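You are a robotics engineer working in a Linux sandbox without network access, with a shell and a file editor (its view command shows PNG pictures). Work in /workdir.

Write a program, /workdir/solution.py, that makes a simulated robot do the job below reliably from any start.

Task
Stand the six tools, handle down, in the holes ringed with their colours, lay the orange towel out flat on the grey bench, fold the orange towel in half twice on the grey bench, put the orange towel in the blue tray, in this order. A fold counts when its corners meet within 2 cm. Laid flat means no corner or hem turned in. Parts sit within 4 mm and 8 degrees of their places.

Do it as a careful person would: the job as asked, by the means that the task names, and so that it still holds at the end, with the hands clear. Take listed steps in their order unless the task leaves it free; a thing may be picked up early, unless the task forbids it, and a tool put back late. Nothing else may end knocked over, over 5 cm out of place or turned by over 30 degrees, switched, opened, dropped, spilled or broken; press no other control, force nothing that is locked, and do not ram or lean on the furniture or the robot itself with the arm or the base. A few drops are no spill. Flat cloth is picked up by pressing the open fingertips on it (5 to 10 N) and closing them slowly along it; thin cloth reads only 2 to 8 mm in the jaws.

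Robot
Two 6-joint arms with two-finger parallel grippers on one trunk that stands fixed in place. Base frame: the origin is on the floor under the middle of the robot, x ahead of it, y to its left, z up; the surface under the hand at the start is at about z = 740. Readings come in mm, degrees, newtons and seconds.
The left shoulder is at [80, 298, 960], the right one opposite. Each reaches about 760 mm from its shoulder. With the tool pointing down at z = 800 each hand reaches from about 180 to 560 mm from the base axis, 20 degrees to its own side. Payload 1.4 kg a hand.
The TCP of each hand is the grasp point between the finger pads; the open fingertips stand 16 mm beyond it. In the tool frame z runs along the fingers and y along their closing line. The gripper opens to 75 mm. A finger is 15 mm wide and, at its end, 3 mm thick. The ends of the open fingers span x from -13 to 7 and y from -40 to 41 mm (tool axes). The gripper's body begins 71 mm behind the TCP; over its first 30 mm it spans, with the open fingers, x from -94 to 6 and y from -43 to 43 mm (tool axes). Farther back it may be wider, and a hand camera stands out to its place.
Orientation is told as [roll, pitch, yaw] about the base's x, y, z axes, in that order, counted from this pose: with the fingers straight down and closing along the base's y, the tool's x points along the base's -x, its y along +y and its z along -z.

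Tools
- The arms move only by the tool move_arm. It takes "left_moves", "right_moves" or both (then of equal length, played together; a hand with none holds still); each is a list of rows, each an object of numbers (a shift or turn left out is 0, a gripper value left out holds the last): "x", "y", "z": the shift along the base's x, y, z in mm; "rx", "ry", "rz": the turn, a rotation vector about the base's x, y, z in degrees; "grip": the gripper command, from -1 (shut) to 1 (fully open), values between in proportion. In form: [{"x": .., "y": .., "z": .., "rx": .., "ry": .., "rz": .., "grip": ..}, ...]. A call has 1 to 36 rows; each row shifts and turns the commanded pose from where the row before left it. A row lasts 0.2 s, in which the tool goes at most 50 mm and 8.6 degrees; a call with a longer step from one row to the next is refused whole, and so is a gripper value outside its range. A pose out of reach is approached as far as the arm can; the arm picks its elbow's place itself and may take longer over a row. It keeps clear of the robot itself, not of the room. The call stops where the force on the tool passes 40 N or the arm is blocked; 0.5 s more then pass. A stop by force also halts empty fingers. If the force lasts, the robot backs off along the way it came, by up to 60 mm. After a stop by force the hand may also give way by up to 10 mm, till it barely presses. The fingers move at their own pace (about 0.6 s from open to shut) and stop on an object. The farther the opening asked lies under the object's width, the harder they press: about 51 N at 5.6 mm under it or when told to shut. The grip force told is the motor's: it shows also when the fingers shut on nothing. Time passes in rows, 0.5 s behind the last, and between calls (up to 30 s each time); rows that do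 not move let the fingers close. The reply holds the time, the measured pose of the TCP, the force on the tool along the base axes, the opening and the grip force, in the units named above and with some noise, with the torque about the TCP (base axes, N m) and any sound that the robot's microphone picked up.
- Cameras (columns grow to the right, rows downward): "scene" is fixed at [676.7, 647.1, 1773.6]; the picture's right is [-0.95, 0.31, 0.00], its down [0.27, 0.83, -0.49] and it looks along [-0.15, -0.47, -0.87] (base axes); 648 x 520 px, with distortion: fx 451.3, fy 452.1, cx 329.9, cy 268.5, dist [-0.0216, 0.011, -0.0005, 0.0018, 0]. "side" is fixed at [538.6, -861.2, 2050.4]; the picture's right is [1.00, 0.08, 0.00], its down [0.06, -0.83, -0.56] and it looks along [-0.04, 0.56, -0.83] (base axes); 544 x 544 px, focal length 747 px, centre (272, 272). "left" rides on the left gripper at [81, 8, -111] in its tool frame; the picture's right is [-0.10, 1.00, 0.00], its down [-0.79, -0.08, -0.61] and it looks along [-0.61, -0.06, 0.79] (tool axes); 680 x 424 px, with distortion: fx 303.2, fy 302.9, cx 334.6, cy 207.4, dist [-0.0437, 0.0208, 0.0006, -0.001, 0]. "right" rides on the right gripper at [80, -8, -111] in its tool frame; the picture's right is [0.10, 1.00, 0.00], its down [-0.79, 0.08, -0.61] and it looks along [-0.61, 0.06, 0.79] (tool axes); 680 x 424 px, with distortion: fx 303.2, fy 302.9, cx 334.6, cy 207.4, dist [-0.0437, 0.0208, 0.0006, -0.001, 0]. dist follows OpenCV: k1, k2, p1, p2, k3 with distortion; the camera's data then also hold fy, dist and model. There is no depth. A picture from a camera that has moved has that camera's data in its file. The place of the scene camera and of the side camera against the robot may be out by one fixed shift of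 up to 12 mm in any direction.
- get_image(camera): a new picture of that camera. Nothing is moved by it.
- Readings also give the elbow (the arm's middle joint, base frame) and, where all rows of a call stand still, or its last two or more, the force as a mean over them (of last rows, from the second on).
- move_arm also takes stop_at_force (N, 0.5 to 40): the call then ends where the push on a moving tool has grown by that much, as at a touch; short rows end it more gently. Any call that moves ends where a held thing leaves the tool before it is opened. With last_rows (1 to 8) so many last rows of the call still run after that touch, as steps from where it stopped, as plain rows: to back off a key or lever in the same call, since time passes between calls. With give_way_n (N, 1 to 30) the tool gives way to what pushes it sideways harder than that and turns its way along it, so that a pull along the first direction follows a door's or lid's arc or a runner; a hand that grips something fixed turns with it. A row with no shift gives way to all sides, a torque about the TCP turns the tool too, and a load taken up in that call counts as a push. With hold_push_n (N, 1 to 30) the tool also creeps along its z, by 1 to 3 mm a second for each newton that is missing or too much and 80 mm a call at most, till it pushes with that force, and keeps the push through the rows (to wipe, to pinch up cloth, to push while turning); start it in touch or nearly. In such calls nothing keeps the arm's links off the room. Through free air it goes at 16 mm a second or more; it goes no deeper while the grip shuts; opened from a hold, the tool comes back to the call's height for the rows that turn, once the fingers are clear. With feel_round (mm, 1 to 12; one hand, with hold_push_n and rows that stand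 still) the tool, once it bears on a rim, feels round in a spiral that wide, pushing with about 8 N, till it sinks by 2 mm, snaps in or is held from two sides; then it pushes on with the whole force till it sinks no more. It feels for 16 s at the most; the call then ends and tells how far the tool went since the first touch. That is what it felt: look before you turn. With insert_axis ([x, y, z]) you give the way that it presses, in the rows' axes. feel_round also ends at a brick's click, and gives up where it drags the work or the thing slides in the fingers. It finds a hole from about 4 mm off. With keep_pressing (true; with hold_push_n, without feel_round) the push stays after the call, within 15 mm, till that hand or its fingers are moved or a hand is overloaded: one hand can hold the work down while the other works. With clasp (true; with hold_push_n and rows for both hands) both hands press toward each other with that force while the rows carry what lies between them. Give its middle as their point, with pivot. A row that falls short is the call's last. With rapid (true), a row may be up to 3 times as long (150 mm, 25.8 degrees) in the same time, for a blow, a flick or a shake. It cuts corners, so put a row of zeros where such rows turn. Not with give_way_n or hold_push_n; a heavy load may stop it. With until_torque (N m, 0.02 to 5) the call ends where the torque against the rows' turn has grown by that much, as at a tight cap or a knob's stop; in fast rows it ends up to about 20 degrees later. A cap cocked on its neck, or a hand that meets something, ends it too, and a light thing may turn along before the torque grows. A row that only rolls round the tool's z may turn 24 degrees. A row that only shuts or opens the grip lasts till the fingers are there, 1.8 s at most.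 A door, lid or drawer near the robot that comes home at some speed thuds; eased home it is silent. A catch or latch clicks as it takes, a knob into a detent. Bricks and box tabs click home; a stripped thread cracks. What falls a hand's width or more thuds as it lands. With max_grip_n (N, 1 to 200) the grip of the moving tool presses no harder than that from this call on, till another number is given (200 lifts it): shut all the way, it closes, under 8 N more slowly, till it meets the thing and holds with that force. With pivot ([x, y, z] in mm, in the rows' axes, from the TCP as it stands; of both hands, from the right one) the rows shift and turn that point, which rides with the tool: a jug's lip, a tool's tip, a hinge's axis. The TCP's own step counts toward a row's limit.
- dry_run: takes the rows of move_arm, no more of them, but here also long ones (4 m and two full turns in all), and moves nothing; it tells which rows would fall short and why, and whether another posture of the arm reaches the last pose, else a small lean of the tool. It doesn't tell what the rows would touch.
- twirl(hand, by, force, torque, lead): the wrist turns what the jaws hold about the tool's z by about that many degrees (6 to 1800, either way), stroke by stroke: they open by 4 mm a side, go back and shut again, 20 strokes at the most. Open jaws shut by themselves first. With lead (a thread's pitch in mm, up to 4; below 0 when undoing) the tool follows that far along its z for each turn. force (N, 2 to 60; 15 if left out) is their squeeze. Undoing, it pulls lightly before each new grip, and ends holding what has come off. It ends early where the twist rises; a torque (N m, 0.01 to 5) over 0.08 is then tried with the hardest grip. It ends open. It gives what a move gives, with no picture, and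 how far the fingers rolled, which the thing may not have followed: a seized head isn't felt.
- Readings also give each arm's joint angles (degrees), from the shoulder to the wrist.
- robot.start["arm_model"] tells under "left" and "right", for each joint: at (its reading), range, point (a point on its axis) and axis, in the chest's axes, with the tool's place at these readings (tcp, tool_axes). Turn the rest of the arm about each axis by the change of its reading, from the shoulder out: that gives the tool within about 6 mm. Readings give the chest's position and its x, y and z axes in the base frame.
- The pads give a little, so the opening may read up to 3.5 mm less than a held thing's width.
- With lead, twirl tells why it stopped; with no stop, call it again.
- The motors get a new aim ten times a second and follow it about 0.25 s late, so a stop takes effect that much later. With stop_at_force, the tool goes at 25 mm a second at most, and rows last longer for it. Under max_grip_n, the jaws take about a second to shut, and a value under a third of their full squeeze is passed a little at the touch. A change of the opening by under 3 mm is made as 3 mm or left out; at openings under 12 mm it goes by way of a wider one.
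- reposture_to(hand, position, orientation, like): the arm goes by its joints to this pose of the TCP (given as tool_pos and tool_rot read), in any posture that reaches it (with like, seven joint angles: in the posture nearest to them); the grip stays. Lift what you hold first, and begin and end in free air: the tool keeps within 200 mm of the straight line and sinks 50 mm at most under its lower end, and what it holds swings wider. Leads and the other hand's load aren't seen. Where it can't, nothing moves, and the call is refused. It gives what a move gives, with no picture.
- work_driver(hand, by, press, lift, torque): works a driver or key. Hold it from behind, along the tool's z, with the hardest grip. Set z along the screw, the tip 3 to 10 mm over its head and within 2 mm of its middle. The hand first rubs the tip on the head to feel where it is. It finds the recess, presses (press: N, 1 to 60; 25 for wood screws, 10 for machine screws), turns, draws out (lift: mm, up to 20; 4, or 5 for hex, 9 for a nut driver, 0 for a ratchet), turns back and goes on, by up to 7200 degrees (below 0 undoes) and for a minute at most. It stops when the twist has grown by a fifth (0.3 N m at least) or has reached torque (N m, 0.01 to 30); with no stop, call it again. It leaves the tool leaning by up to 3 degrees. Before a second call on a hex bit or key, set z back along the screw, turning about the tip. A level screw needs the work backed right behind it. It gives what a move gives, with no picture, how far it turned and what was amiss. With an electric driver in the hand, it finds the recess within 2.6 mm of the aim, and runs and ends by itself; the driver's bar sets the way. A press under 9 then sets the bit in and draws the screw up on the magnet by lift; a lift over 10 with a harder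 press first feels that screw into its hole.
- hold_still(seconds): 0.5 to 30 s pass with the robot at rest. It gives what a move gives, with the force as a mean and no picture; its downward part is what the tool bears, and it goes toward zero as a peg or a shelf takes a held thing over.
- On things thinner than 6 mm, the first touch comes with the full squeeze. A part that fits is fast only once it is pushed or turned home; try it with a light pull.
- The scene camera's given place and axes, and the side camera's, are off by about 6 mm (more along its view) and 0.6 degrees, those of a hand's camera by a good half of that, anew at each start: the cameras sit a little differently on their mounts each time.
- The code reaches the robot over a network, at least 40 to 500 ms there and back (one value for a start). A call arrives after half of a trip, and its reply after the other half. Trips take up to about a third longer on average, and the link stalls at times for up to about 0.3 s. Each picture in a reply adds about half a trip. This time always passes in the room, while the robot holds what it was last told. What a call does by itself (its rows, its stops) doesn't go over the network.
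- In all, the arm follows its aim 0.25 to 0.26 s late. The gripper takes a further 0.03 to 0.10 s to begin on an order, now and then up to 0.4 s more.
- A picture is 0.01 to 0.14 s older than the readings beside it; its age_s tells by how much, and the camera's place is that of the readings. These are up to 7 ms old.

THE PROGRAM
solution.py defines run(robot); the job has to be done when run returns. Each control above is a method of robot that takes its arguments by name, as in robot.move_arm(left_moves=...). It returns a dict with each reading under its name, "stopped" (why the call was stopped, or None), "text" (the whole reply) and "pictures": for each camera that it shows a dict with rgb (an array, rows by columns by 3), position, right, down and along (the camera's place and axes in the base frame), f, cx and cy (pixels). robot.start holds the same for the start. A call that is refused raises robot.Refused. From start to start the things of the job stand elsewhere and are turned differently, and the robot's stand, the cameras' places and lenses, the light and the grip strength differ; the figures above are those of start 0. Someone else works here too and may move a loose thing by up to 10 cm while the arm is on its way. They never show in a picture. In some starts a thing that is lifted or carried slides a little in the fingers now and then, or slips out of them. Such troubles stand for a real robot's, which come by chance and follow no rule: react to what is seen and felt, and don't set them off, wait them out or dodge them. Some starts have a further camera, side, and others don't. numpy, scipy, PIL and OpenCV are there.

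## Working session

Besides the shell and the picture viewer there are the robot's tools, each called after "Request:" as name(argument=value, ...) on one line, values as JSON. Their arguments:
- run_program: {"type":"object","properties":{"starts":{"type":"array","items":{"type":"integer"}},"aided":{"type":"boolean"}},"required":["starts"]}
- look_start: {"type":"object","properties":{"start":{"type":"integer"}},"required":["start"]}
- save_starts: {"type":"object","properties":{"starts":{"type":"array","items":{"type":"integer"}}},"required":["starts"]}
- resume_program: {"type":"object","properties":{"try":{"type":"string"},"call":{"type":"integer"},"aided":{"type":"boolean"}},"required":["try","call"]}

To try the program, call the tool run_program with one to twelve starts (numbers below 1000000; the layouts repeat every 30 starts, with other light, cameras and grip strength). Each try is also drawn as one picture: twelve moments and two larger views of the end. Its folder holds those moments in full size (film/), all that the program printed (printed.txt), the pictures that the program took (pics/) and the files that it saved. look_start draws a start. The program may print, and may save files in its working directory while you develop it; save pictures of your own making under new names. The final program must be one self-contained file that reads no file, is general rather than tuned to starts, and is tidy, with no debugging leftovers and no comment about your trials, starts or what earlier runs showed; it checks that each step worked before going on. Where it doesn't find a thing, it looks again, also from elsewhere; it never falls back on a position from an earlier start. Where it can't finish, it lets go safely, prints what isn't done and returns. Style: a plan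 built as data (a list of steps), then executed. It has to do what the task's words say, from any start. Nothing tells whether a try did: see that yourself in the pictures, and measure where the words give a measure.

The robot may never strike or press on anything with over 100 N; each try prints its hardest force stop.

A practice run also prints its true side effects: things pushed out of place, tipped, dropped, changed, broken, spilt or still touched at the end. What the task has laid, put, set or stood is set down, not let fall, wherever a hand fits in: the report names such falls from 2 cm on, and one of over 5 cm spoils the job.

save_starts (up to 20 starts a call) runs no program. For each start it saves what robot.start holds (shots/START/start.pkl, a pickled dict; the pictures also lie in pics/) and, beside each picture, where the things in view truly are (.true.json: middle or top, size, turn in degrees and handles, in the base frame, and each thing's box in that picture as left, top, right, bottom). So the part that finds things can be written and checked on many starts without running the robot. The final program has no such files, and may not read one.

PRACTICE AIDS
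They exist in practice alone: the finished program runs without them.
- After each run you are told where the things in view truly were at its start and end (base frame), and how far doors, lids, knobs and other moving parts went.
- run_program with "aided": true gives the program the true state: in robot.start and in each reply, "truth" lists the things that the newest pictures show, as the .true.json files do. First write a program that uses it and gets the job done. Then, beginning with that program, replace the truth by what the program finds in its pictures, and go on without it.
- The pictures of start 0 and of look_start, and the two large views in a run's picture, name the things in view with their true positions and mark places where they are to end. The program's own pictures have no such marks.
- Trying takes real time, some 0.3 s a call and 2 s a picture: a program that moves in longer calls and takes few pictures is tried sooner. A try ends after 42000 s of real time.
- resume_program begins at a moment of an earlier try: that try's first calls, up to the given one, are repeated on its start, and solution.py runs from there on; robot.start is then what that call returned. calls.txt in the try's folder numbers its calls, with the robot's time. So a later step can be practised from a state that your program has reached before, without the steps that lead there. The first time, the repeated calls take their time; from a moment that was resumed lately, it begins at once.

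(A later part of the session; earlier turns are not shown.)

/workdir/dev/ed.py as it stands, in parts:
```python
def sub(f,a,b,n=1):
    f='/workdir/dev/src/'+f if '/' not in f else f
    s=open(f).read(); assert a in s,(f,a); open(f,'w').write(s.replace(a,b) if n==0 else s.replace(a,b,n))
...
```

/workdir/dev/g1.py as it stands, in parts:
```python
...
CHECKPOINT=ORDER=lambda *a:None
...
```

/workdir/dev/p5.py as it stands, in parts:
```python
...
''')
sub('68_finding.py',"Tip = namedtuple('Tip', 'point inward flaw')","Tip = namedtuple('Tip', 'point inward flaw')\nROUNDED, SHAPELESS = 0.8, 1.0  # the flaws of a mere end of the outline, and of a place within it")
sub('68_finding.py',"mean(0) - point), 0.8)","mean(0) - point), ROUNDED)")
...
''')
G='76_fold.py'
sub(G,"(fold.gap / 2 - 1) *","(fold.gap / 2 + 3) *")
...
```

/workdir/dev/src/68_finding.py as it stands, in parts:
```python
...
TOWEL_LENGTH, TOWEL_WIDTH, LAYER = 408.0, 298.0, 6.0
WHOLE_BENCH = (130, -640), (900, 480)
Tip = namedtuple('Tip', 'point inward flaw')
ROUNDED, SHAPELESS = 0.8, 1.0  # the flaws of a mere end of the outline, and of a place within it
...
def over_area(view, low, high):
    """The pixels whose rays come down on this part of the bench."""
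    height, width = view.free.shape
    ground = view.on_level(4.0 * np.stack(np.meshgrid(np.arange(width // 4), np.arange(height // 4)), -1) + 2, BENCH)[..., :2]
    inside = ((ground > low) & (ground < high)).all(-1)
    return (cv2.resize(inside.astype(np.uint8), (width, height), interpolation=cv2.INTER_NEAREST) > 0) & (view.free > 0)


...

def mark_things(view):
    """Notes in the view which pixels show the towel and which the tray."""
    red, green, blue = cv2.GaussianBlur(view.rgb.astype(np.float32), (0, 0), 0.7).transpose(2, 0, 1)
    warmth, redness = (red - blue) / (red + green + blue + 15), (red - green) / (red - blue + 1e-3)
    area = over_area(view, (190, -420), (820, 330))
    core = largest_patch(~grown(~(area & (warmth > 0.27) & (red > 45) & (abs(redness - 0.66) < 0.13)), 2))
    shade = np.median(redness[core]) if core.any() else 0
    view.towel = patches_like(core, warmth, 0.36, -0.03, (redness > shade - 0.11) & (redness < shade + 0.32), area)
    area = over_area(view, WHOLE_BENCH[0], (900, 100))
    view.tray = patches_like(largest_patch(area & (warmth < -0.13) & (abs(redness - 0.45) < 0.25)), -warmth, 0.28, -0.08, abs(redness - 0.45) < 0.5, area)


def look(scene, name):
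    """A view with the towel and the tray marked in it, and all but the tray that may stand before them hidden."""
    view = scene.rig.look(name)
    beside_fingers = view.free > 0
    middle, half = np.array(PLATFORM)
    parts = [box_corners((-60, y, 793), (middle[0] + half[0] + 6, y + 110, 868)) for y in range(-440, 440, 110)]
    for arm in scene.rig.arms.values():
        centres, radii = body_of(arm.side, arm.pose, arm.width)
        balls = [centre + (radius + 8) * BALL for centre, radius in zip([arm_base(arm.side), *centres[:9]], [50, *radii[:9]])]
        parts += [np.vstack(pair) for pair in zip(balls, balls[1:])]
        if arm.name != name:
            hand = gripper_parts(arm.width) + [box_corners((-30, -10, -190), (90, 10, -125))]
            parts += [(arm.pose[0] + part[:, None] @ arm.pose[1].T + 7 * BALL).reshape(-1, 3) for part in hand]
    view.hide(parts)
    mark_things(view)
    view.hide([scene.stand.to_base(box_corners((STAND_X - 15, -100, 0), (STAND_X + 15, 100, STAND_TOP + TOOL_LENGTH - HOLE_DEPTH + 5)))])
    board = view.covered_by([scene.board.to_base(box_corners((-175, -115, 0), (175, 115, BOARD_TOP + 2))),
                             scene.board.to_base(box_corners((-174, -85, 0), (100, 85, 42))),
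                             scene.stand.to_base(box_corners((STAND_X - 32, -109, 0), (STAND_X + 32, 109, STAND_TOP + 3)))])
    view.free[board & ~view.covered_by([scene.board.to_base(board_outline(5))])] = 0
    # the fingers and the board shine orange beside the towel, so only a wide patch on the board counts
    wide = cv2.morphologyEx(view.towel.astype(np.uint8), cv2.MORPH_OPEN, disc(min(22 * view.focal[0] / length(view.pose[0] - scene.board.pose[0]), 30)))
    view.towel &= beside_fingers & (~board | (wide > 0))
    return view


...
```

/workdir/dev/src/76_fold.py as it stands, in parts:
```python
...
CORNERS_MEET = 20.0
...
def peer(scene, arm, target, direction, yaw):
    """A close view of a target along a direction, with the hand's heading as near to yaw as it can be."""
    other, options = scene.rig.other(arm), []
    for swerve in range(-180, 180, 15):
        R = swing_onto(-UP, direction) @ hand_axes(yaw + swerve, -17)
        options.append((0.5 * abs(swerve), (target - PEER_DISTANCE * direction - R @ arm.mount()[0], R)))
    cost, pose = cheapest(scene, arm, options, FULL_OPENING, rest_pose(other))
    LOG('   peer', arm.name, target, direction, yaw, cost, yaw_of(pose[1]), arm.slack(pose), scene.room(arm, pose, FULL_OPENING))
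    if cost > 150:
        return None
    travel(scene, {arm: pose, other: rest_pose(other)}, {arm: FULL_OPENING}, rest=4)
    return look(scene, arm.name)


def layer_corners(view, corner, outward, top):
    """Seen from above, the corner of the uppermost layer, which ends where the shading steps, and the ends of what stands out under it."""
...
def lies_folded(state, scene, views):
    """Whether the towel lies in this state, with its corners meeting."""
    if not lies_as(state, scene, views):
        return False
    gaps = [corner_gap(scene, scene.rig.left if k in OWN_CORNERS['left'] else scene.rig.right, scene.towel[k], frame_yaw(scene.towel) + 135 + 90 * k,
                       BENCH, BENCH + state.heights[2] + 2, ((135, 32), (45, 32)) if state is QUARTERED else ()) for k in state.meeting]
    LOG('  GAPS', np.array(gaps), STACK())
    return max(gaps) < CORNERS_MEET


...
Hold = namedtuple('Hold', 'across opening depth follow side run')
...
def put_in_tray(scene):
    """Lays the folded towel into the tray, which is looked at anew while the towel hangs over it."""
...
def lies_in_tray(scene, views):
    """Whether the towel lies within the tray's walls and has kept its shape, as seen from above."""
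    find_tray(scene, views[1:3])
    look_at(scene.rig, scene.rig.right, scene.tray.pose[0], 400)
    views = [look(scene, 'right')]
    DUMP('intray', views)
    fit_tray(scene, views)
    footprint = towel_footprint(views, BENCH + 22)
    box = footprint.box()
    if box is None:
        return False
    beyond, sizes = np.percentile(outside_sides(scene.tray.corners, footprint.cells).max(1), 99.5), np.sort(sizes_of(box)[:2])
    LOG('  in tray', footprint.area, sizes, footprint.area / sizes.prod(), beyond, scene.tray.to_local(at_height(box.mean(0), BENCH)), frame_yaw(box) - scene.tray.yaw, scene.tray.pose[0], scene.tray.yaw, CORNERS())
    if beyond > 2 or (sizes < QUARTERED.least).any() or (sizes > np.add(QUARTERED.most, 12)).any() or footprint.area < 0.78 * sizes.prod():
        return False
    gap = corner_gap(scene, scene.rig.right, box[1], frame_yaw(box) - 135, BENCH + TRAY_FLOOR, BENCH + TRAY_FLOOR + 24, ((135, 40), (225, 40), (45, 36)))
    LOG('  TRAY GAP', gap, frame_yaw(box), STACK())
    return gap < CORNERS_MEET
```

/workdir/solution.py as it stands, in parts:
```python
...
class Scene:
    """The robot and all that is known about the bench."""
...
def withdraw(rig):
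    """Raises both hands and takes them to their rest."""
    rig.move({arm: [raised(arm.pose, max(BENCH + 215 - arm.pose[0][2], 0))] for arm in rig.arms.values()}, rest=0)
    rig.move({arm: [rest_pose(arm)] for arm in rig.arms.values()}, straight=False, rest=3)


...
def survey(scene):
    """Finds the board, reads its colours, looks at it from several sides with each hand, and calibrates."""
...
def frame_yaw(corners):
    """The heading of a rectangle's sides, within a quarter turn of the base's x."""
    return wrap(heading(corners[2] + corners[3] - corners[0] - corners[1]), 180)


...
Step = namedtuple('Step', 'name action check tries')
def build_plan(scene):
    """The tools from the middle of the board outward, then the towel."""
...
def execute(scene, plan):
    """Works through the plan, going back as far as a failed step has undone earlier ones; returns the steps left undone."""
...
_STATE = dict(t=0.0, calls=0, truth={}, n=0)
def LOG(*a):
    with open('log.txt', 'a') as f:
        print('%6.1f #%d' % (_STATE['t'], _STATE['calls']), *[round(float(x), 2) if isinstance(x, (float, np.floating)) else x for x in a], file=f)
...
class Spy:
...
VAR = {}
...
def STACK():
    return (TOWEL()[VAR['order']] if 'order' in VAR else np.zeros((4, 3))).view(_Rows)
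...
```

```bash
cd /workdir/dev; cat > /tmp/e.py <<'EOF'
from ed import *
sub('68_finding.py', "WHOLE_BENCH = (130, -640), (900, 480)\n", "WHOLE_BENCH, MID_BENCH = ((130, -640), (900, 480)), ((190, -420), (820, 330))\n")
sub('68_finding.py', '''def mark_things(view):
    """Notes in the view which pixels show the towel and which the tray."""''', '''def mark_things(view, bounds):
    """Notes in the view which pixels show the towel, which must reach into the bounds, and which the tray."""''')
sub('68_finding.py', "over_area(view, (190, -420), (820, 330))", "over_area(view, *bounds)")
sub('68_finding.py', "def look(scene, name):", "def look(scene, name, bounds=MID_BENCH):")
sub('68_finding.py', "    mark_things(view)\n", "    mark_things(view, bounds)\n")
sub('76_fold.py', "    return look(scene, arm.name)\n\n\ndef layer_corners", "    return look(scene, arm.name, (target[:2] - 90, target[:2] + 90))\n\n\ndef layer_corners")
EOF
PYTHONPATH=. python3 /tmp/e.py; python3 g1.py 1 3 | grep  "peer\|PEER\|TROUB\|left \[\|travel" | cut -c1-220 | tail -22; (python3 g1.py 1 0 5 9 | grep "peer\|TROUB\|^[0-9]* left" | cut -c1-150) & (python3 g1.py 1 12 15 17 | grep "peer\|TROUB\|^[0-9]* left" | cut -c1-150 > /tmp/o2); wait; cat /tmp/o2
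```

```text
   travel 70 0 9.41 27.41
  sight left [[-0.0, 1.0], [-0.0, 1.0], [-0.0, 1.0], [1.0, 2.0]] [232. 256. 104. 224.] 1.0
   travel 70 0 2.69 20.69
   peer right [ 450.7 -162.7  764. ] [-0. -0. -1.] 492.91 0.0 132.91 23.02 80.84
   travel 70 0 58.09 76.09
   peer right [ 450.9 -162.8  752. ] [ 0.   0.8 -0.5] 447.91 0.0 87.91 39.46 55.86
   travel 70 0 37.86 55.86
   peer right [ 450.9 -162.8  752. ] [ 0.8 -0.  -0.5] 357.91 0.0 -2.09 40.88 50.28
   travel 70 0 19.84 37.84
  PEER 0 right 740.0 764.0 3.75 | [[0.0,0.0,0.0],[0.0,0.0,0.0],[0.0,0.0,0.0],[0.0,0.0,0.0]]
   travel 70 0 34.16 52.16
   travel 70 0 46.31 64.31
   peer right [ 454. -452.  768.] [-0. -0. -1.] 45.0 0.0 45.0 12.01 30.86
   travel 70 0 12.87 30.87
   peer right [ 461.4 -451.9  756. ] [ 0.8  0.  -0.6] 0.0 0.0 0.0 53.5 33.23
   travel 70 0 14.16 32.16
   peer right [ 461.4 -451.9  756. ] [ 0.   0.8 -0.6] 90.0 322.74 76.94 -2.98 26.01
   peer right [ 461.4 -451.9  756. ] [ 0.  -0.8 -0.6] -90.0 0.0 -90.0 40.7 32.7
   travel 70 0 12.3 30.3
  PEER 0 right 744.0 768.0 6.63 | [[0.0,0.0,0.0],[0.0,0.0,0.0],[0.0,0.0,0.0],[0.0,0.0,0.0]]
   travel 70 0 22.0 40.0
3 left [] [] slack (6, 50, 167) room (9, 50) travel (-6.37, 93) 36
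   peer right [ 474.8 -209.7  754. ] [-0. -0. -1.] 492.89 0.0 132.89 14.47 39.77
   peer left [484.7  97.7 754. ] [-0. -0. -1.] 582.89 0.0 -137.11 22.61 45.94
   peer right [ 477.8 -152.7  764. ] [-0. -0. -1.] 492.69 0.0 132.69 21.83 80.19
   peer right [ 477.9 -152.9  752. ] [ 0.   0.8 -0.5] 447.69 0.0 87.69 40.99 62.97
   peer right [ 477.9 -152.9  752. ] [ 0.8 -0.  -0.5] 357.69 0.0 -2.31 48.31 63.24
   peer right [ 402. -456.  768.] [-0. -0. -1.] 45.0 0.0 45.0 24.6 30.21
   peer right [ 407.4 -455.8  756. ] [ 0.8  0.  -0.6] 0.0 0.0 0.0 41.45 32.29
   peer right [ 407.4 -455.8  756. ] [ 0.   0.8 -0.6] 90.0 27.2 76.94 5.43 25.22
   peer right [ 407.4 -455.8  756. ] [ 0.  -0.8 -0.6] -90.0 0.0 -90.0 43.34 31.76
0 left [] [] slack (6, 58, 57) room (11, 201) travel (25.21, 212) 40
   peer right [ 447.8 -211.7  754. ] [-0. -0. -1.] 493.01 0.0 133.01 16.71 41.99
   peer left [457.7  95.6 754. ] [-0. -0. -1.] 583.01 0.0 -136.99 25.8 45.18
   peer right [ 450.6 -154.7  764. ] [-0. -0. -1.] 492.84 0.0 132.84 24.31 79.83
   peer right [ 450.8 -154.9  752. ] [ 0.   0.8 -0.5] 447.84 0.0 87.84 41.38 64.53
   peer right [ 450.8 -154.9  752. ] [ 0.8 -0.  -0.5] 357.84 0.0 -2.16 42.28 64.81
   peer right [ 294. -460.  768.] [-0. -0. -1.] 45.0 0.0 45.0 40.46 31.9
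   peer right [ 297.9 -458.7  756. ] [ 0.8  0.  -0.6] 0.0 15.0 -26.24 34.4 9.14
   peer right [ 297.9 -458.7  756. ] [ 0.   0.8 -0.6] 90.0 15.0 63.76 10.53 19.8
   peer right [ 297.9 -458.7  756. ] [ 0.  -0.8 -0.6] -90.0 0.0 -90.0 31.56 33.23
5 left [] [] slack (6, 50, 174) room (9, 57) travel (3.36, 100) 43
   peer right [ 474.7 -239.7  754. ] [-0. -0. -1.] 493.05 0.0 133.05 9.9 39.92
   peer left [484.8  67.7 754. ] [-0. -0. -1.] 583.05 0.0 -136.95 25.59 50.24
   peer right [ 477.7 -182.7  764. ] [-0. -0. -1.] 493.01 0.0 133.01 17.78 80.55
   peer right [ 477.6 -182.6  752. ] [ 0.   0.8 -0.5] 448.01 0.0 88.01 35.15 63.46
   peer right [ 477.6 -182.6  752. ] [ 0.8 -0.  -0.5] 358.01 0.0 -1.99 44.78 64.84
   peer right [ 336. -488.  768.] [-0. -0. -1.] 45.0 0.0 45.0 35.72 31.88
   peer right [ 339.1 -486.9  756. ] [ 0.8  0.  -0.6] 0.0 0.0 0.0 32.71 28.82
   peer right [ 339.1 -486.9  756. ] [ 0.   0.8 -0.6] 90.0 55.72 172.03 10.39 7.53
   peer right [ 339.1 -486.9  756. ] [ 0.  -0.8 -0.6] -90.0 0.0 -90.0 42.71 32.26
9 left [] [] slack (7, 34, 52) room (11, 201) travel (7.52, 212) 41
   peer right [ 447.8 -194.6  754. ] [-0. -0. -1.] 492.92 0.0 132.92 19.27 42.9
   peer left [457.8 111.8 754. ] [-0. -0. -1.] 582.92 0.0 -137.08 24.02 43.54
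   peer right [ 450.7 -138.7  764. ] [-0. -0. -1.] 492.43 0.0 132.43 26.64 79.77
   peer right [ 450.6 -138.7  752. ] [ 0.   0.8 -0.5] 447.43 0.0 87.43 45.0 64.41
   peer right [ 450.6 -138.7  752. ] [ 0.8 -0.  -0.5] 357.43 0.0 -2.57 44.57 64.69
   peer right [ 314. -442.  768.] [-0. -0. -1.] 45.0 0.0 45.0 37.56 31.84
   peer right [ 317.8 -441.7  756. ] [ 0.8  0.  -0.6] 0.0 37.31 -26.24 33.3 6.6
   peer right [ 317.8 -441.7  756. ] [ 0.   0.8 -0.6] 90.0 15.0 63.76 11.04 19.7
   peer right [ 317.8 -441.7  756. ] [ 0.  -0.8 -0.6] -90.0 0.0 -90.0 35.94 33.11
12 left [] [] slack (6, 114, 83) room (9, 57) travel (6.59, 210) 42
   peer right [ 447.7 -160.7  754. ] [-0. -0. -1.] 492.98 0.0 132.98 23.37 70.32
   peer left [457.8 145.6 754. ] [-0. -0. -1.] 582.98 0.0 -137.02 19.9 48.59
   peer right [ 450.9 -104.7  764. ] [-0. -0. -1.] 492.55 0.0 132.55 29.93 80.32
   peer right [ 451.  -104.8  752. ] [ 0.   0.8 -0.5] 447.55 0.0 87.55 49.27 63.05
   peer right [ 451.  -104.8  752. ] [ 0.8 -0.  -0.5] 357.55 0.0 -2.45 49.6 83.95
   peer right [ 482. -420.  768.] [-0. -0. -1.] 45.0 7.5 60.0 16.31 28.29
   peer right [ 488.4 -419.9  756. ] [ 0.8  0.  -0.6] 0.0 0.0 0.0 57.09 32.38
   peer right [ 488.4 -419.9  756. ] [ 0.   0.8 -0.6] 90.0 159.68 90.0 0.66 32.38
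   peer right [ 488.4 -419.9  756. ] [ 0.  -0.8 -0.6] -90.0 0.0 -90.0 34.82 31.85
15 left [] [] slack (6, 30, 45) room (9, 167) travel (9.92, 168) 38
   peer right [ 447.8 -201.6  754. ] [-0. -0. -1.] 493.06 0.0 133.06 18.1 63.75
   peer left [457.7 105.7 754. ] [-0. -0. -1.] 583.06 0.0 -136.94 24.75 43.88
   peer right [ 450.8 -144.6  764. ] [-0. -0. -1.] 492.75 0.0 132.75 25.6 79.94
   peer right [ 451.  -144.8  752. ] [ 0.   0.8 -0.5] 447.75 0.0 87.75 43.43 64.58
   peer right [ 451.  -144.8  752. ] [ 0.8 -0.  -0.5] 357.75 0.0 -2.25 43.81 82.22
   peer right [ 278. -476.  768.] [-0. -0. -1.] 45.0 0.0 45.0 42.73 32.01
   peer right [ 281.1 -475.9  756. ] [ 0.8  0.  -0.6] 0.0 0.0 0.0 22.57 12.45
   peer right [ 281.1 -475.9  756. ] [ 0.   0.8 -0.6] 90.0 15.0 63.76 7.68 18.17
   peer right [ 281.1 -475.9  756. ] [ 0.  -0.8 -0.6] -90.0 0.0 -90.0 28.51 33.28
17 left [] [] slack (6, 60, 48) room (9, 88) travel (10.48, 93) 40
```

```bash
cd /workdir/dev; cat > /tmp/e.py <<'EOF'
from ed import *
sub('76_fold.py', "((135, 32), (45, 32))", "((135, 32), (135, 20))")
sub('76_fold.py', "((135, 40), (225, 40), (45, 36))", "((135, 30), (180, 34), (225, 36))")
EOF
PYTHONPATH=. python3 /tmp/e.py
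cat > t14.py <<'EOF'
HOLDS = {'V2': Hold(90, 64, 56, 27, 30, 20), 'V4': Hold(90, 73, 64, 31, 30, 20)}
def carries(scene):
    global HOLD
    VAR['k'] += 1; name = list(HOLDS)[VAR['k'] % 2]
    HOLD = HOLDS[name]; LOG('CARRY', name, frame_yaw(scene.towel), STACK())
    put_in_tray(scene)
def run(robot):
    global CORNERS_MEET
    robot = Spy(robot)
    scene = Scene(robot); rig = scene.rig
    survey(scene)
    CHECKPOINT('surveyed', scene)
    r = np.random.default_rng(int(abs(robot.start['left_tool_pos'][0] * 10 + robot.start['right_tool_pos'][1] * 1000)))
    VAR.update(until=1450, rng=r, k=int(r.integers(2))); CORNERS_MEET = 70
    plan = build_plan(scene)
    plan[10] = plan[10]._replace(action=carries)
    LOG('LEFT', [s.name for s in execute(scene, plan[:11])])
    while _STATE['t'] < 1020:
        LOG('LEFT', [s.name for s in execute(scene, [Step('', lambda s: None, None, 1)] + plan[6:11])])
    LOG('LEFT', [s.name for s in execute(scene, plan[11:])])
    withdraw(rig)
EOF
python3 g1.py 1 7 | grep "peer\|TROUB\|^[0-9]* left" | cut -c1-150; cd ..; dev/build.sh dev/t14.py; python3 -m pyflakes solution.py 2>/dev/null | head
```

```text
   peer right [ 447.7 -198.7  754. ] [-0. -0. -1.] 492.99 0.0 132.99 18.21 40.16
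   peer left [457.9 108.5 754. ] [-0. -0. -1.] 582.99 0.0 -137.01 24.11 49.39
   peer right [ 450.7 -141.7  764. ] [-0. -0. -1.] 492.92 0.0 132.92 25.4 80.29
   peer right [ 450.8 -141.9  752. ] [ 0.   0.8 -0.5] 447.92 0.0 87.92 43.43 62.72
   peer right [ 450.8 -141.9  752. ] [ 0.   0.9 -0.3] 447.92 0.0 87.92 35.34 46.69
   peer right [ 294. -446.  768.] [-0. -0. -1.] 45.0 0.0 45.0 40.23 30.77
   peer right [ 298.  -445.8  756. ] [ 0.9  0.  -0.5] 0.0 446.06 -80.14 26.9 -6.45
   peer right [ 298.  -445.8  756. ] [ 0.6  0.6 -0.6] 45.0 0.0 45.0 22.18 31.18
   peer right [ 298.  -445.8  756. ] [ 0.   0.8 -0.6] 90.0 15.0 64.09 7.97 15.81
7 left [] [] slack (6, 77, 55) room (11, 201) travel (15.8, 213) 36
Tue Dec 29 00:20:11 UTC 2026
```

```bash
cd /workdir; grep -c "TROUBLE black" runs/083_start*/log.txt; grep -h "TROUBLE \(red\|green\|blue\|yellow\|purple\)" runs/083_start*/log.txt | cut -c1-100 | head
```

```text
runs/083_start121/log.txt:6
runs/083_start123/log.txt:0
runs/083_start124/log.txt:6
runs/083_start125/log.txt:0
runs/083_start128/log.txt:0
runs/083_start130/log.txt:6
runs/083_start131/log.txt:6
runs/083_start132/log.txt:6
runs/083_start133/log.txt:6
runs/083_start134/log.txt:6
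runs/083_start136/log.txt:6
runs/083_start138/log.txt:0
```

Request:
run_program(starts=[121,124,130,131,132,133,134,136,186,189,195,199], aided=true)

```text
start 121: the program ran to its end; ended at 1556 s after 751 calls; force stops 0; side effects: none; picture: runs/085_start121/film.png
truly, at the start (base frame, mm): tool stand middle [625.0, 211.0, 772.0], turned -99.0 degrees; red mop brush middle [343.0, 256.0, 770.0], turned -9.0 degrees; blue ball stylus middle [386.0, 251.0, 770.0], turned -9.0 degrees; yellow sponge stick middle [428.0, 244.0, 770.0], turned -9.0 degrees; green rubber shaper middle [471.0, 241.0, 770.0], turned -9.0 degrees; purple liner brush middle [513.0, 231.0, 770.0], turned -9.0 degrees; black hole punch middle [556.0, 224.0, 770.0], turned -9.0 degrees; orange towel middle [509.0, -27.0, 762.0], its own corners [[435.0, 19.0, 743.0], [503.0, -89.0, 745.0], [628.0, -125.0, 747.0], [494.0, 34.0, 764.0]], 30% lying open; grey bench top [530.0, -35.0, 740.0], turned -90.0 degrees; blue tray top [501.0, -352.0, 744.0], turned -89.0 degrees; tool board middle [491.0, 231.0, 754.0], turned -99.0 degrees; blue tray middle [501.0, -352.0, 755.0], turned -89.0 degrees
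truly, at the end (base frame, mm): tool stand middle [625.0, 211.0, 772.0], turned -99.0 degrees; red mop brush middle [622.0, 193.0, 838.0], turned 7.0 degrees; blue ball stylus middle [638.0, 294.0, 836.0], turned 6.0 degrees; yellow sponge stick middle [621.0, 157.0, 837.0], turned 5.0 degrees; green rubber shaper middle [632.0, 261.0, 833.0], turned 8.0 degrees; purple liner brush middle [627.0, 227.0, 837.0], turned 6.0 degrees; black hole punch middle [613.0, 131.0, 838.0], turned 6.0 degrees; orange towel middle [523.0, -97.0, 746.0], its own corners [[355.0, 59.0, 743.0], [340.0, -234.0, 753.0], [641.0, -234.0, 744.0], [631.0, 40.0, 758.0]], 70% lying open; grey bench top [530.0, -35.0, 740.0], turned -90.0 degrees; blue tray top [502.0, -359.0, 744.0], turned -90.0 degrees; blue tray middle [502.0, -359.0, 755.0], turned -90.0 degrees; tool board middle [491.0, 231.0, 754.0], turned -99.0 degrees
Taking the towel up again: the towel is not in the right hand.
Taking the towel up again: the left hand cannot get at the towel.
Taking the towel up again: the towel is not in the right hand.
Could not lay the towel flat: it does not come to lie flat.

start 124: the program ran to its end; ended at 1533 s after 824 calls; force stops 0; side effects: none; picture: runs/085_start124/film.png
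truly, at the start (base frame, mm): tool stand middle [616.0, 345.0, 772.0], turned -87.0 degrees; red mop brush middle [330.0, 334.0, 770.0], turned 3.0 degrees; blue ball stylus middle [373.0, 338.0, 770.0], turned 3.0 degrees; yellow sponge stick middle [416.0, 339.0, 770.0], turned 3.0 degrees; green rubber shaper middle [459.0, 345.0, 770.0], turned 3.0 degrees; purple liner brush middle [502.0, 343.0, 770.0], turned 3.0 degrees; black hole punch middle [545.0, 344.0, 770.0], turned 3.0 degrees; orange towel middle [509.0, 23.0, 762.0], its own corners [[435.0, 69.0, 743.0], [503.0, -39.0, 745.0], [628.0, -75.0, 747.0], [494.0, 84.0, 764.0]], 30% lying open; grey bench top [530.0, 15.0, 740.0], turned -90.0 degrees; blue tray top [431.0, -328.0, 744.0], turned -86.0 degrees; tool board middle [480.0, 339.0, 754.0], turned -87.0 degrees; blue tray middle [431.0, -328.0, 755.0], turned -86.0 degrees
truly, at the end (base frame, mm): tool stand middle [616.0, 345.0, 772.0], turned -87.0 degrees; red mop brush middle [617.0, 328.0, 838.0], turned 18.0 degrees; blue ball stylus middle [611.0, 429.0, 836.0], turned 18.0 degrees; yellow sponge stick middle [622.0, 290.0, 837.0], turned 18.0 degrees; green rubber shaper middle [614.0, 396.0, 833.0], turned 17.0 degrees; purple liner brush middle [615.0, 362.0, 837.0], turned 17.0 degrees; black hole punch middle [624.0, 265.0, 837.0], turned 17.0 degrees; orange towel middle [447.0, -327.0, 759.0], its own corners [[374.0, -380.0, 747.0], [352.0, -380.0, 776.0], [339.0, -390.0, 752.0], [344.0, -389.0, 747.0]], 26% lying open; grey bench top [530.0, 15.0, 740.0], turned -90.0 degrees; blue tray top [431.0, -328.0, 744.0], turned -86.0 degrees; blue tray middle [431.0, -328.0, 755.0], turned -86.0 degrees; tool board middle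 [480.0, 339.0, 754.0], turned -87.0 degrees

start 130: the program ran to its end; ended at 1639 s after 888 calls; force stops 0; side effects: none; picture: runs/085_start130/film.png
truly, at the start (base frame, mm): tool stand middle [559.0, 347.0, 772.0], turned -87.0 degrees; red mop brush middle [273.0, 335.0, 770.0], turned 3.0 degrees; blue ball stylus middle [316.0, 339.0, 770.0], turned 3.0 degrees; yellow sponge stick middle [359.0, 340.0, 770.0], turned 3.0 degrees; green rubber shaper middle [402.0, 346.0, 770.0], turned 3.0 degrees; purple liner brush middle [445.0, 344.0, 770.0], turned 3.0 degrees; black hole punch middle [488.0, 346.0, 770.0], turned 3.0 degrees; orange towel middle [459.0, 23.0, 762.0], its own corners [[385.0, 69.0, 743.0], [453.0, -39.0, 745.0], [578.0, -75.0, 747.0], [444.0, 84.0, 764.0]], 30% lying open; grey bench top [480.0, 15.0, 740.0], turned -90.0 degrees; blue tray top [413.0, -296.0, 744.0], turned -73.0 degrees; tool board middle [423.0, 340.0, 754.0], turned -87.0 degrees; blue tray middle [413.0, -296.0, 755.0], turned -73.0 degrees
truly, at the end (base frame, mm): tool stand middle [558.0, 347.0, 772.0], turned -87.0 degrees; red mop brush middle [558.0, 330.0, 838.0], turned 18.0 degrees; blue ball stylus middle [554.0, 433.0, 836.0], turned 47.0 degrees; yellow sponge stick middle [565.0, 296.0, 837.0], turned 18.0 degrees; green rubber shaper middle [554.0, 397.0, 833.0], turned 18.0 degrees; purple liner brush middle [557.0, 365.0, 837.0], turned 18.0 degrees; black hole punch middle [564.0, 267.0, 838.0], turned 17.0 degrees; orange towel middle [414.0, -281.0, 759.0], its own corners [[382.0, -374.0, 765.0], [410.0, -361.0, 768.0], [366.0, -375.0, 751.0], [341.0, -358.0, 749.0]], 25% lying open; grey bench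 top [480.0, 15.0, 740.0], turned -90.0 degrees; blue tray top [408.0, -292.0, 744.0], turned -73.0 degrees; tool board middle [422.0, 340.0, 754.0], turned -87.0 degrees; blue tray middle [408.0, -292.0, 755.0], turned -73.0 degrees
Taking the towel up again: the towel is not in the left hand.

start 131: the program ran to its end; ended at 1450 s after 755 calls; force stops 0; side effects: none; picture: runs/085_start131/film.png
truly, at the start (base frame, mm): tool stand middle [588.0, 245.0, 772.0], turned -97.0 degrees; red mop brush middle [306.0, 283.0, 770.0], turned -7.0 degrees; blue ball stylus middle [348.0, 280.0, 770.0], turned -7.0 degrees; yellow sponge stick middle [391.0, 273.0, 770.0], turned -7.0 degrees; green rubber shaper middle [434.0, 271.0, 770.0], turned -7.0 degrees; purple liner brush middle [476.0, 262.0, 770.0], turned -7.0 degrees; black hole punch middle [519.0, 256.0, 770.0], turned -7.0 degrees; orange towel middle [506.0, 22.0, 763.0], its own corners [[436.0, 70.0, 743.0], [503.0, -39.0, 745.0], [629.0, -74.0, 747.0], [479.0, 71.0, 773.0]], 28% lying open; grey bench top [530.0, 15.0, 740.0], turned -90.0 degrees; blue tray top [579.0, -314.0, 744.0], turned -85.0 degrees; tool board middle [454.0, 262.0, 754.0], turned -97.0 degrees
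truly, at the end (base frame, mm): tool stand middle [588.0, 245.0, 772.0], turned -97.0 degrees; red mop brush middle [586.0, 227.0, 838.0], turned 8.0 degrees; blue ball stylus middle [599.0, 329.0, 836.0], turned 8.0 degrees; yellow sponge stick middle [582.0, 194.0, 837.0], turned 8.0 degrees; green rubber shaper middle [594.0, 296.0, 833.0], turned 8.0 degrees; purple liner brush middle [590.0, 261.0, 837.0], turned 8.0 degrees; black hole punch middle [582.0, 164.0, 838.0], turned 8.0 degrees; orange towel middle [575.0, -320.0, 756.0], its own corners [[480.0, -387.0, 769.0], [480.0, -389.0, 747.0], [478.0, -393.0, 752.0], [483.0, -402.0, 755.0]], 27% lying open; grey bench top [530.0, 15.0, 740.0], turned -90.0 degrees; blue tray top [581.0, -322.0, 744.0], turned -86.0 degrees; tool board middle [453.0, 262.0, 754.0], turned -97.0 degrees
Taking the towel up again: the left hand cannot get at the towel.

start 132: the program ran to its end; ended at 1401 s after 757 calls; force stops 0; side effects: none; picture: runs/085_start132/film.png
truly, at the start (base frame, mm): tool stand middle [531.0, 258.0, 772.0], turned -89.0 degrees; red mop brush middle [246.0, 257.0, 770.0], turned 1.0 degrees; blue ball stylus middle [289.0, 259.0, 770.0], turned 1.0 degrees; yellow sponge stick middle [332.0, 259.0, 770.0], turned 1.0 degrees; green rubber shaper middle [375.0, 263.0, 770.0], turned 1.0 degrees; purple liner brush middle [418.0, 260.0, 770.0], turned 1.0 degrees; black hole punch middle [461.0, 260.0, 770.0], turned 1.0 degrees; orange towel middle [457.0, 21.0, 763.0], its own corners [[386.0, 70.0, 743.0], [453.0, -39.0, 745.0], [578.0, -74.0, 747.0], [430.0, 72.0, 772.0]], 28% lying open; grey bench top [480.0, 15.0, 740.0], turned -90.0 degrees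; blue tray top [420.0, -250.0, 744.0], turned -85.0 degrees; tool board middle [395.0, 256.0, 754.0], turned -89.0 degrees; blue tray middle [420.0, -250.0, 755.0], turned -85.0 degrees
truly, at the end (base frame, mm): tool stand middle [532.0, 258.0, 772.0], turned -89.0 degrees; red mop brush middle [532.0, 240.0, 838.0], turned 16.0 degrees; blue ball stylus middle [529.0, 342.0, 836.0], turned 17.0 degrees; yellow sponge stick middle [532.0, 206.0, 837.0], turned 16.0 degrees; green rubber shaper middle [531.0, 309.0, 833.0], turned 16.0 degrees; purple liner brush middle [530.0, 274.0, 837.0], turned 16.0 degrees; black hole punch middle [534.0, 177.0, 838.0], turned 16.0 degrees; orange towel middle [418.0, -240.0, 756.0], its own corners [[335.0, -323.0, 752.0], [328.0, -327.0, 760.0], [322.0, -311.0, 766.0], [335.0, -316.0, 747.0]], 27% lying open; grey bench top [480.0, 15.0, 740.0], turned -90.0 degrees; blue tray top [421.0, -246.0, 744.0], turned -85.0 degrees; tool board middle [395.0, 256.0, 754.0], turned -89.0 degrees; blue tray middle [421.0, -246.0, 755.0], turned -85.0 degrees
Taking the towel up again: the left hand cannot get at the towel.

start 133: the program ran to its end; ended at 2386 s after 1220 calls; force stops 0; side effects: none; picture: runs/085_start133/film.png
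truly, at the start (base frame, mm): tool stand middle [560.0, 276.0, 772.0], turned -103.0 degrees; red mop brush middle [283.0, 344.0, 770.0], turned -13.0 degrees; blue ball stylus middle [325.0, 336.0, 770.0], turned -13.0 degrees; yellow sponge stick middle [367.0, 325.0, 770.0], turned -13.0 degrees; green rubber shaper middle [409.0, 318.0, 770.0], turned -13.0 degrees; purple liner brush middle [450.0, 305.0, 770.0], turned -13.0 degrees; black hole punch middle [492.0, 295.0, 770.0], turned -13.0 degrees; orange towel middle [459.0, 23.0, 762.0], its own corners [[385.0, 69.0, 743.0], [453.0, -39.0, 745.0], [578.0, -75.0, 747.0], [444.0, 84.0, 764.0]], 30% lying open; grey bench top [480.0, 15.0, 740.0], turned -90.0 degrees; blue tray top [449.0, -284.0, 744.0], turned -95.0 degrees; blue tray middle [449.0, -284.0, 755.0], turned -95.0 degrees; tool board middle [428.0, 307.0, 754.0], turned -103.0 degrees
truly, at the end (base frame, mm): tool stand middle [534.0, 267.0, 772.0], turned -100.0 degrees; red mop brush middle [532.0, 250.0, 838.0], turned -85.0 degrees; blue ball stylus middle [550.0, 350.0, 836.0], turned 5.0 degrees; yellow sponge stick middle [525.0, 212.0, 837.0], turned 5.0 degrees; green rubber shaper middle [544.0, 317.0, 833.0], turned 5.0 degrees; purple liner brush middle [534.0, 288.0, 837.0], turned 5.0 degrees; black hole punch middle [519.0, 184.0, 837.0], turned 11.0 degrees; orange towel middle [458.0, -294.0, 757.0], its own corners [[355.0, -354.0, 781.0], [354.0, -343.0, 775.0], [365.0, -331.0, 747.0], [364.0, -336.0, 792.0]], 27% lying open; grey bench top [480.0, 15.0, 740.0], turned -90.0 degrees; blue tray top [447.0, -296.0, 744.0], turned -95.0 degrees; tool board middle [388.0, 294.0, 754.0], turned -102.0 degrees; blue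 tray middle [447.0, -296.0, 755.0], turned -95.0 degrees
Could not stand the black tool in its hole: the hand cannot get at it.
Could not lay the towel flat: the tray leaves no room for the towel.
Taking the towel up again: the towel is not in the left hand.
Taking the towel up again: the towel is not in the right hand.
Taking the towel up again: the left hand cannot get at the towel.
The left arm keeps its command: it found no way there; nothing moved
The left arm keeps its command: it found no way there; nothing moved
The left arm keeps its command: it found no way there; nothing moved
The left arm keeps its command: it found no way there; nothing moved
The left arm keeps its command: it found no way there; nothing moved
Could not see that all tools stand: it is not in the fingers.

start 134: the program ran to its end; ended at 1697 s after 751 calls; force stops 0; side effects: none; picture: runs/085_start134/film.png
truly, at the start (base frame, mm): tool stand middle [541.0, 279.0, 772.0], turned -89.0 degrees; red mop brush middle [255.0, 274.0, 770.0], turned 1.0 degrees; blue ball stylus middle [298.0, 277.0, 770.0], turned 1.0 degrees; yellow sponge stick middle [341.0, 277.0, 770.0], turned 1.0 degrees; green rubber shaper middle [384.0, 282.0, 770.0], turned 1.0 degrees; purple liner brush middle [427.0, 279.0, 770.0], turned 1.0 degrees; black hole punch middle [470.0, 280.0, 770.0], turned 1.0 degrees; orange towel middle [409.0, -77.0, 762.0], its own corners [[335.0, -31.0, 743.0], [403.0, -139.0, 745.0], [528.0, -175.0, 747.0], [394.0, -16.0, 764.0]], 30% lying open; grey bench top [430.0, -85.0, 740.0], turned -90.0 degrees; blue tray top [301.0, -385.0, 744.0], turned -100.0 degrees; tool board middle [405.0, 276.0, 754.0], turned -89.0 degrees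; blue tray middle [301.0, -385.0, 755.0], turned -100.0 degrees
truly, at the end (base frame, mm): tool stand middle [541.0, 279.0, 772.0], turned -89.0 degrees; red mop brush middle [541.0, 261.0, 838.0], turned 14.0 degrees; blue ball stylus middle [538.0, 363.0, 836.0], turned 16.0 degrees; yellow sponge stick middle [542.0, 229.0, 837.0], turned 16.0 degrees; green rubber shaper middle [540.0, 329.0, 833.0], turned 17.0 degrees; purple liner brush middle [540.0, 295.0, 837.0], turned 15.0 degrees; black hole punch middle [542.0, 194.0, 837.0], turned 14.0 degrees; orange towel middle [317.0, -407.0, 759.0], its own corners [[201.0, -453.0, 753.0], [216.0, -450.0, 752.0], [216.0, -435.0, 747.0], [207.0, -420.0, 761.0]], 27% lying open; grey bench top [430.0, -85.0, 740.0], turned -90.0 degrees; blue tray top [299.0, -385.0, 744.0], turned -100.0 degrees; blue tray middle [299.0, -385.0, 755.0], turned -100.0 degrees; tool board middle [405.0, 276.0, 754.0], turned -89.0 degrees
Taking the towel up again: the towel is not in view.

start 136: the program ran to its end; ended at 1308 s after 623 calls; force stops 0; side effects: none; picture: runs/085_start136/film.png
truly, at the start (base frame, mm): tool stand middle [635.0, 263.0, 772.0], turned -92.0 degrees; red mop brush middle [349.0, 273.0, 770.0], turned -2.0 degrees; blue ball stylus middle [392.0, 274.0, 770.0], turned -2.0 degrees; yellow sponge stick middle [435.0, 272.0, 770.0], turned -2.0 degrees; green rubber shaper middle [478.0, 274.0, 770.0], turned -2.0 degrees; purple liner brush middle [521.0, 269.0, 770.0], turned -2.0 degrees; black hole punch middle [564.0, 268.0, 770.0], turned -2.0 degrees; orange towel middle [558.0, 22.0, 762.0], its own corners [[485.0, 70.0, 743.0], [553.0, -39.0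, 745.0], [678.0, -74.0, 747.0], [540.0, 80.0, 763.0]], 29% lying open; grey bench top [580.0, 15.0, 740.0], turned -90.0 degrees; blue tray top [421.0, -303.0, 744.0], turned -88.0 degrees; tool board middle [499.0, 267.0, 754.0], turned -92.0 degrees; blue tray middle [421.0, -303.0, 755.0], turned -88.0 degrees
truly, at the end (base frame, mm): tool stand middle [633.0, 263.0, 772.0], turned -92.0 degrees; red mop brush middle [632.0, 246.0, 838.0], turned 12.0 degrees; blue ball stylus middle [635.0, 348.0, 836.0], turned 12.0 degrees; yellow sponge stick middle [633.0, 213.0, 837.0], turned 6.0 degrees; green rubber shaper middle [635.0, 315.0, 833.0], turned 13.0 degrees; purple liner brush middle [633.0, 280.0, 837.0], turned 13.0 degrees; black hole punch middle [630.0, 179.0, 837.0], turned 12.0 degrees; orange towel middle [425.0, -296.0, 756.0], its own corners [[324.0, -354.0, 752.0], [326.0, -374.0, 760.0], [323.0, -357.0, 771.0], [324.0, -348.0, 747.0]], 27% lying open; grey bench top [580.0, 15.0, 740.0], turned -90.0 degrees; blue tray top [422.0, -303.0, 744.0], turned -88.0 degrees; blue tray middle [422.0, -303.0, 755.0], turned -88.0 degrees; tool board middle [497.0, 267.0, 754.0], turned -92.0 degrees

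start 186: the program ran to its end; ended at 1593 s after 848 calls; force stops 0; side effects: none; picture: runs/085_start186/film.png
truly, at the start (base frame, mm): tool stand middle [601.0, 297.0, 772.0], turned -96.0 degrees; red mop brush middle [318.0, 330.0, 770.0], turned -6.0 degrees; blue ball stylus middle [361.0, 327.0, 770.0], turned -6.0 degrees; yellow sponge stick middle [403.0, 322.0, 770.0], turned -6.0 degrees; green rubber shaper middle [447.0, 320.0, 770.0], turned -6.0 degrees; purple liner brush middle [489.0, 312.0, 770.0], turned -6.0 degrees; black hole punch middle [532.0, 307.0, 770.0], turned -6.0 degrees; orange towel middle [459.0, 23.0, 762.0], its own corners [[385.0, 69.0, 743.0], [453.0, -39.0, 745.0], [578.0, -75.0, 747.0], [444.0, 84.0, 764.0]], 30% lying open; grey bench top [480.0, 15.0, 740.0], turned -90.0 degrees; blue tray top [511.0, -317.0, 744.0], turned -91.0 degrees; tool board middle [466.0, 312.0, 754.0], turned -96.0 degrees
truly, at the end (base frame, mm): tool stand middle [596.0, 298.0, 772.0], turned -98.0 degrees; red mop brush middle [594.0, 282.0, 838.0], turned 7.0 degrees; blue ball stylus middle [607.0, 383.0, 836.0], turned 6.0 degrees; yellow sponge stick middle [586.0, 247.0, 837.0], turned 4.0 degrees; green rubber shaper middle [602.0, 348.0, 833.0], turned 7.0 degrees; purple liner brush middle [598.0, 315.0, 837.0], turned 7.0 degrees; black hole punch middle [585.0, 214.0, 837.0], turned 7.0 degrees; orange towel middle [519.0, -316.0, 757.0], its own corners [[420.0, -376.0, 752.0], [419.0, -391.0, 759.0], [421.0, -379.0, 766.0], [430.0, -379.0, 747.0]], 26% lying open; grey bench top [480.0, 15.0, 740.0], turned -90.0 degrees; blue tray top [511.0, -317.0, 744.0], turned -91.0 degrees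; tool board middle [464.0, 313.0, 754.0], turned -96.0 degrees; blue tray middle [511.0, -317.0, 755.0], turned -91.0 degrees

start 189: the program ran to its end; ended at 1540 s after 841 calls; force stops 0; side effects: none; picture: runs/085_start189/film.png
truly, at the start (base frame, mm): tool stand middle [630.0, 307.0, 772.0], turned -70.0 degrees; red mop brush middle [361.0, 211.0, 770.0], turned 20.0 degrees; blue ball stylus middle [401.0, 228.0, 770.0], turned 20.0 degrees; yellow sponge stick middle [442.0, 241.0, 770.0], turned 20.0 degrees; green rubber shaper middle [481.0, 260.0, 770.0], turned 20.0 degrees; purple liner brush middle [522.0, 271.0, 770.0], turned 20.0 degrees; black hole punch middle [563.0, 285.0, 770.0], turned 20.0 degrees; orange towel middle [509.0, -27.0, 762.0], its own corners [[435.0, 19.0, 743.0], [503.0, -89.0, 745.0], [628.0, -125.0, 747.0], [494.0, 34.0, 764.0]], 30% lying open; grey bench top [530.0, -35.0, 740.0], turned -90.0 degrees; blue tray top [441.0, -336.0, 744.0], turned -79.0 degrees; tool board middle [502.0, 260.0, 754.0], turned -70.0 degrees; blue tray middle [441.0, -336.0, 755.0], turned -79.0 degrees
truly, at the end (base frame, mm): tool stand middle [628.0, 307.0, 772.0], turned -70.0 degrees; red mop brush middle [635.0, 291.0, 838.0], turned 34.0 degrees; blue ball stylus middle [599.0, 387.0, 836.0], turned 35.0 degrees; yellow sponge stick middle [646.0, 259.0, 837.0], turned 35.0 degrees; green rubber shaper middle [611.0, 355.0, 833.0], turned 35.0 degrees; purple liner brush middle [623.0, 323.0, 837.0], turned 34.0 degrees; black hole punch middle [657.0, 227.0, 837.0], turned 4.0 degrees; orange towel middle [464.0, -335.0, 756.0], its own corners [[379.0, -411.0, 752.0], [378.0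, -427.0, 758.0], [373.0, -408.0, 767.0], [380.0, -408.0, 747.0]], 27% lying open; grey bench top [530.0, -35.0, 740.0], turned -90.0 degrees; blue tray top [443.0, -341.0, 744.0], turned -79.0 degrees; blue tray middle [443.0, -341.0, 755.0], turned -79.0 degrees; tool board middle [501.0, 260.0, 754.0], turned -70.0 degrees

start 195: the program ran to its end; ended at 1082 s after 558 calls; force stops 0; side effects: none; picture: runs/085_start195/film.png
truly, at the start (base frame, mm): tool stand middle [537.0, 307.0, 772.0], turned -87.0 degrees; red mop brush middle [252.0, 295.0, 770.0], turned 3.0 degrees; blue ball stylus middle [295.0, 299.0, 770.0], turned 3.0 degrees; yellow sponge stick middle [338.0, 300.0, 770.0], turned 3.0 degrees; green rubber shaper middle [381.0, 306.0, 770.0], turned 3.0 degrees; purple liner brush middle [424.0, 304.0, 770.0], turned 3.0 degrees; black hole punch middle [467.0, 306.0, 770.0], turned 3.0 degrees; orange towel middle [509.0, -27.0, 762.0], its own corners [[435.0, 19.0, 743.0], [503.0, -89.0, 745.0], [628.0, -125.0, 747.0], [494.0, 34.0, 764.0]], 30% lying open; grey bench top [530.0, -35.0, 740.0], turned -90.0 degrees; blue tray top [591.0, -343.0, 744.0], turned -87.0 degrees; tool board middle [402.0, 300.0, 754.0], turned -87.0 degrees
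truly, at the end (base frame, mm): tool stand middle [537.0, 308.0, 772.0], turned -87.0 degrees; red mop brush middle [537.0, 291.0, 838.0], turned 17.0 degrees; blue ball stylus middle [533.0, 392.0, 836.0], turned 18.0 degrees; yellow sponge stick middle [539.0, 256.0, 837.0], turned 18.0 degrees; green rubber shaper middle [534.0, 358.0, 834.0], turned 19.0 degrees; purple liner brush middle [536.0, 324.0, 837.0], turned 17.0 degrees; black hole punch middle [540.0, 222.0, 838.0], turned 18.0 degrees; orange towel middle [626.0, -326.0, 759.0], its own corners [[551.0, -393.0, 749.0], [534.0, -410.0, 770.0], [539.0, -413.0, 747.0], [555.0, -405.0, 753.0]], 26% lying open; grey bench top [530.0, -35.0, 740.0], turned -90.0 degrees; blue tray top [591.0, -343.0, 744.0], turned -87.0 degrees; tool board middle [401.0, 301.0, 754.0], turned -87.0 degrees; blue tray middle [591.0, -343.0, 755.0], turned -87.0 degrees

start 199: the program ran to its end; ended at 1306 s after 606 calls; force stops 0; side effects: none; picture: runs/085_start199/film.png
truly, at the start (base frame, mm): tool stand middle [649.0, 257.0, 772.0], turned -83.0 degrees; red mop brush middle [366.0, 222.0, 770.0], turned 7.0 degrees; blue ball stylus middle [408.0, 230.0, 770.0], turned 7.0 degrees; yellow sponge stick middle [451.0, 234.0, 770.0], turned 7.0 degrees; green rubber shaper middle [493.0, 243.0, 770.0], turned 7.0 degrees; purple liner brush middle [536.0, 245.0, 770.0], turned 7.0 degrees; black hole punch middle [579.0, 251.0, 770.0], turned 7.0 degrees; orange towel middle [509.0, -27.0, 762.0], its own corners [[435.0, 19.0, 743.0], [503.0, -89.0, 745.0], [628.0, -125.0, 747.0], [494.0, 34.0, 764.0]], 30% lying open; grey bench top [530.0, -35.0, 740.0], turned -90.0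 degrees; blue tray top [410.0, -327.0, 744.0], turned -75.0 degrees; tool board middle [514.0, 240.0, 754.0], turned -83.0 degrees; blue tray middle [410.0, -327.0, 755.0], turned -75.0 degrees
truly, at the end (base frame, mm): tool stand middle [649.0, 257.0, 772.0], turned -83.0 degrees; red mop brush middle [651.0, 240.0, 838.0], turned 22.0 degrees; blue ball stylus middle [637.0, 341.0, 836.0], turned 22.0 degrees; yellow sponge stick middle [655.0, 206.0, 837.0], turned 22.0 degrees; green rubber shaper middle [642.0, 307.0, 833.0], turned 22.0 degrees; purple liner brush middle [647.0, 273.0, 837.0], turned 14.0 degrees; black hole punch middle [660.0, 173.0, 837.0], turned 6.0 degrees; orange towel middle [428.0, -307.0, 755.0], its own corners [[354.0, -400.0, 751.0], [340.0, -397.0, 760.0], [340.0, -384.0, 769.0], [350.0, -392.0, 747.0]], 27% lying open; grey bench top [530.0, -35.0, 740.0], turned -90.0 degrees; blue tray top [407.0, -327.0, 744.0], turned -75.0 degrees; blue tray middle [407.0, -327.0, 755.0], turned -75.0 degrees; tool board middle [514.0, 240.0, 754.0], turned -83.0 degrees
Taking the towel up again: the right hand cannot get at the towel.
Taking the towel up again: the right hand cannot get at the towel.
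```

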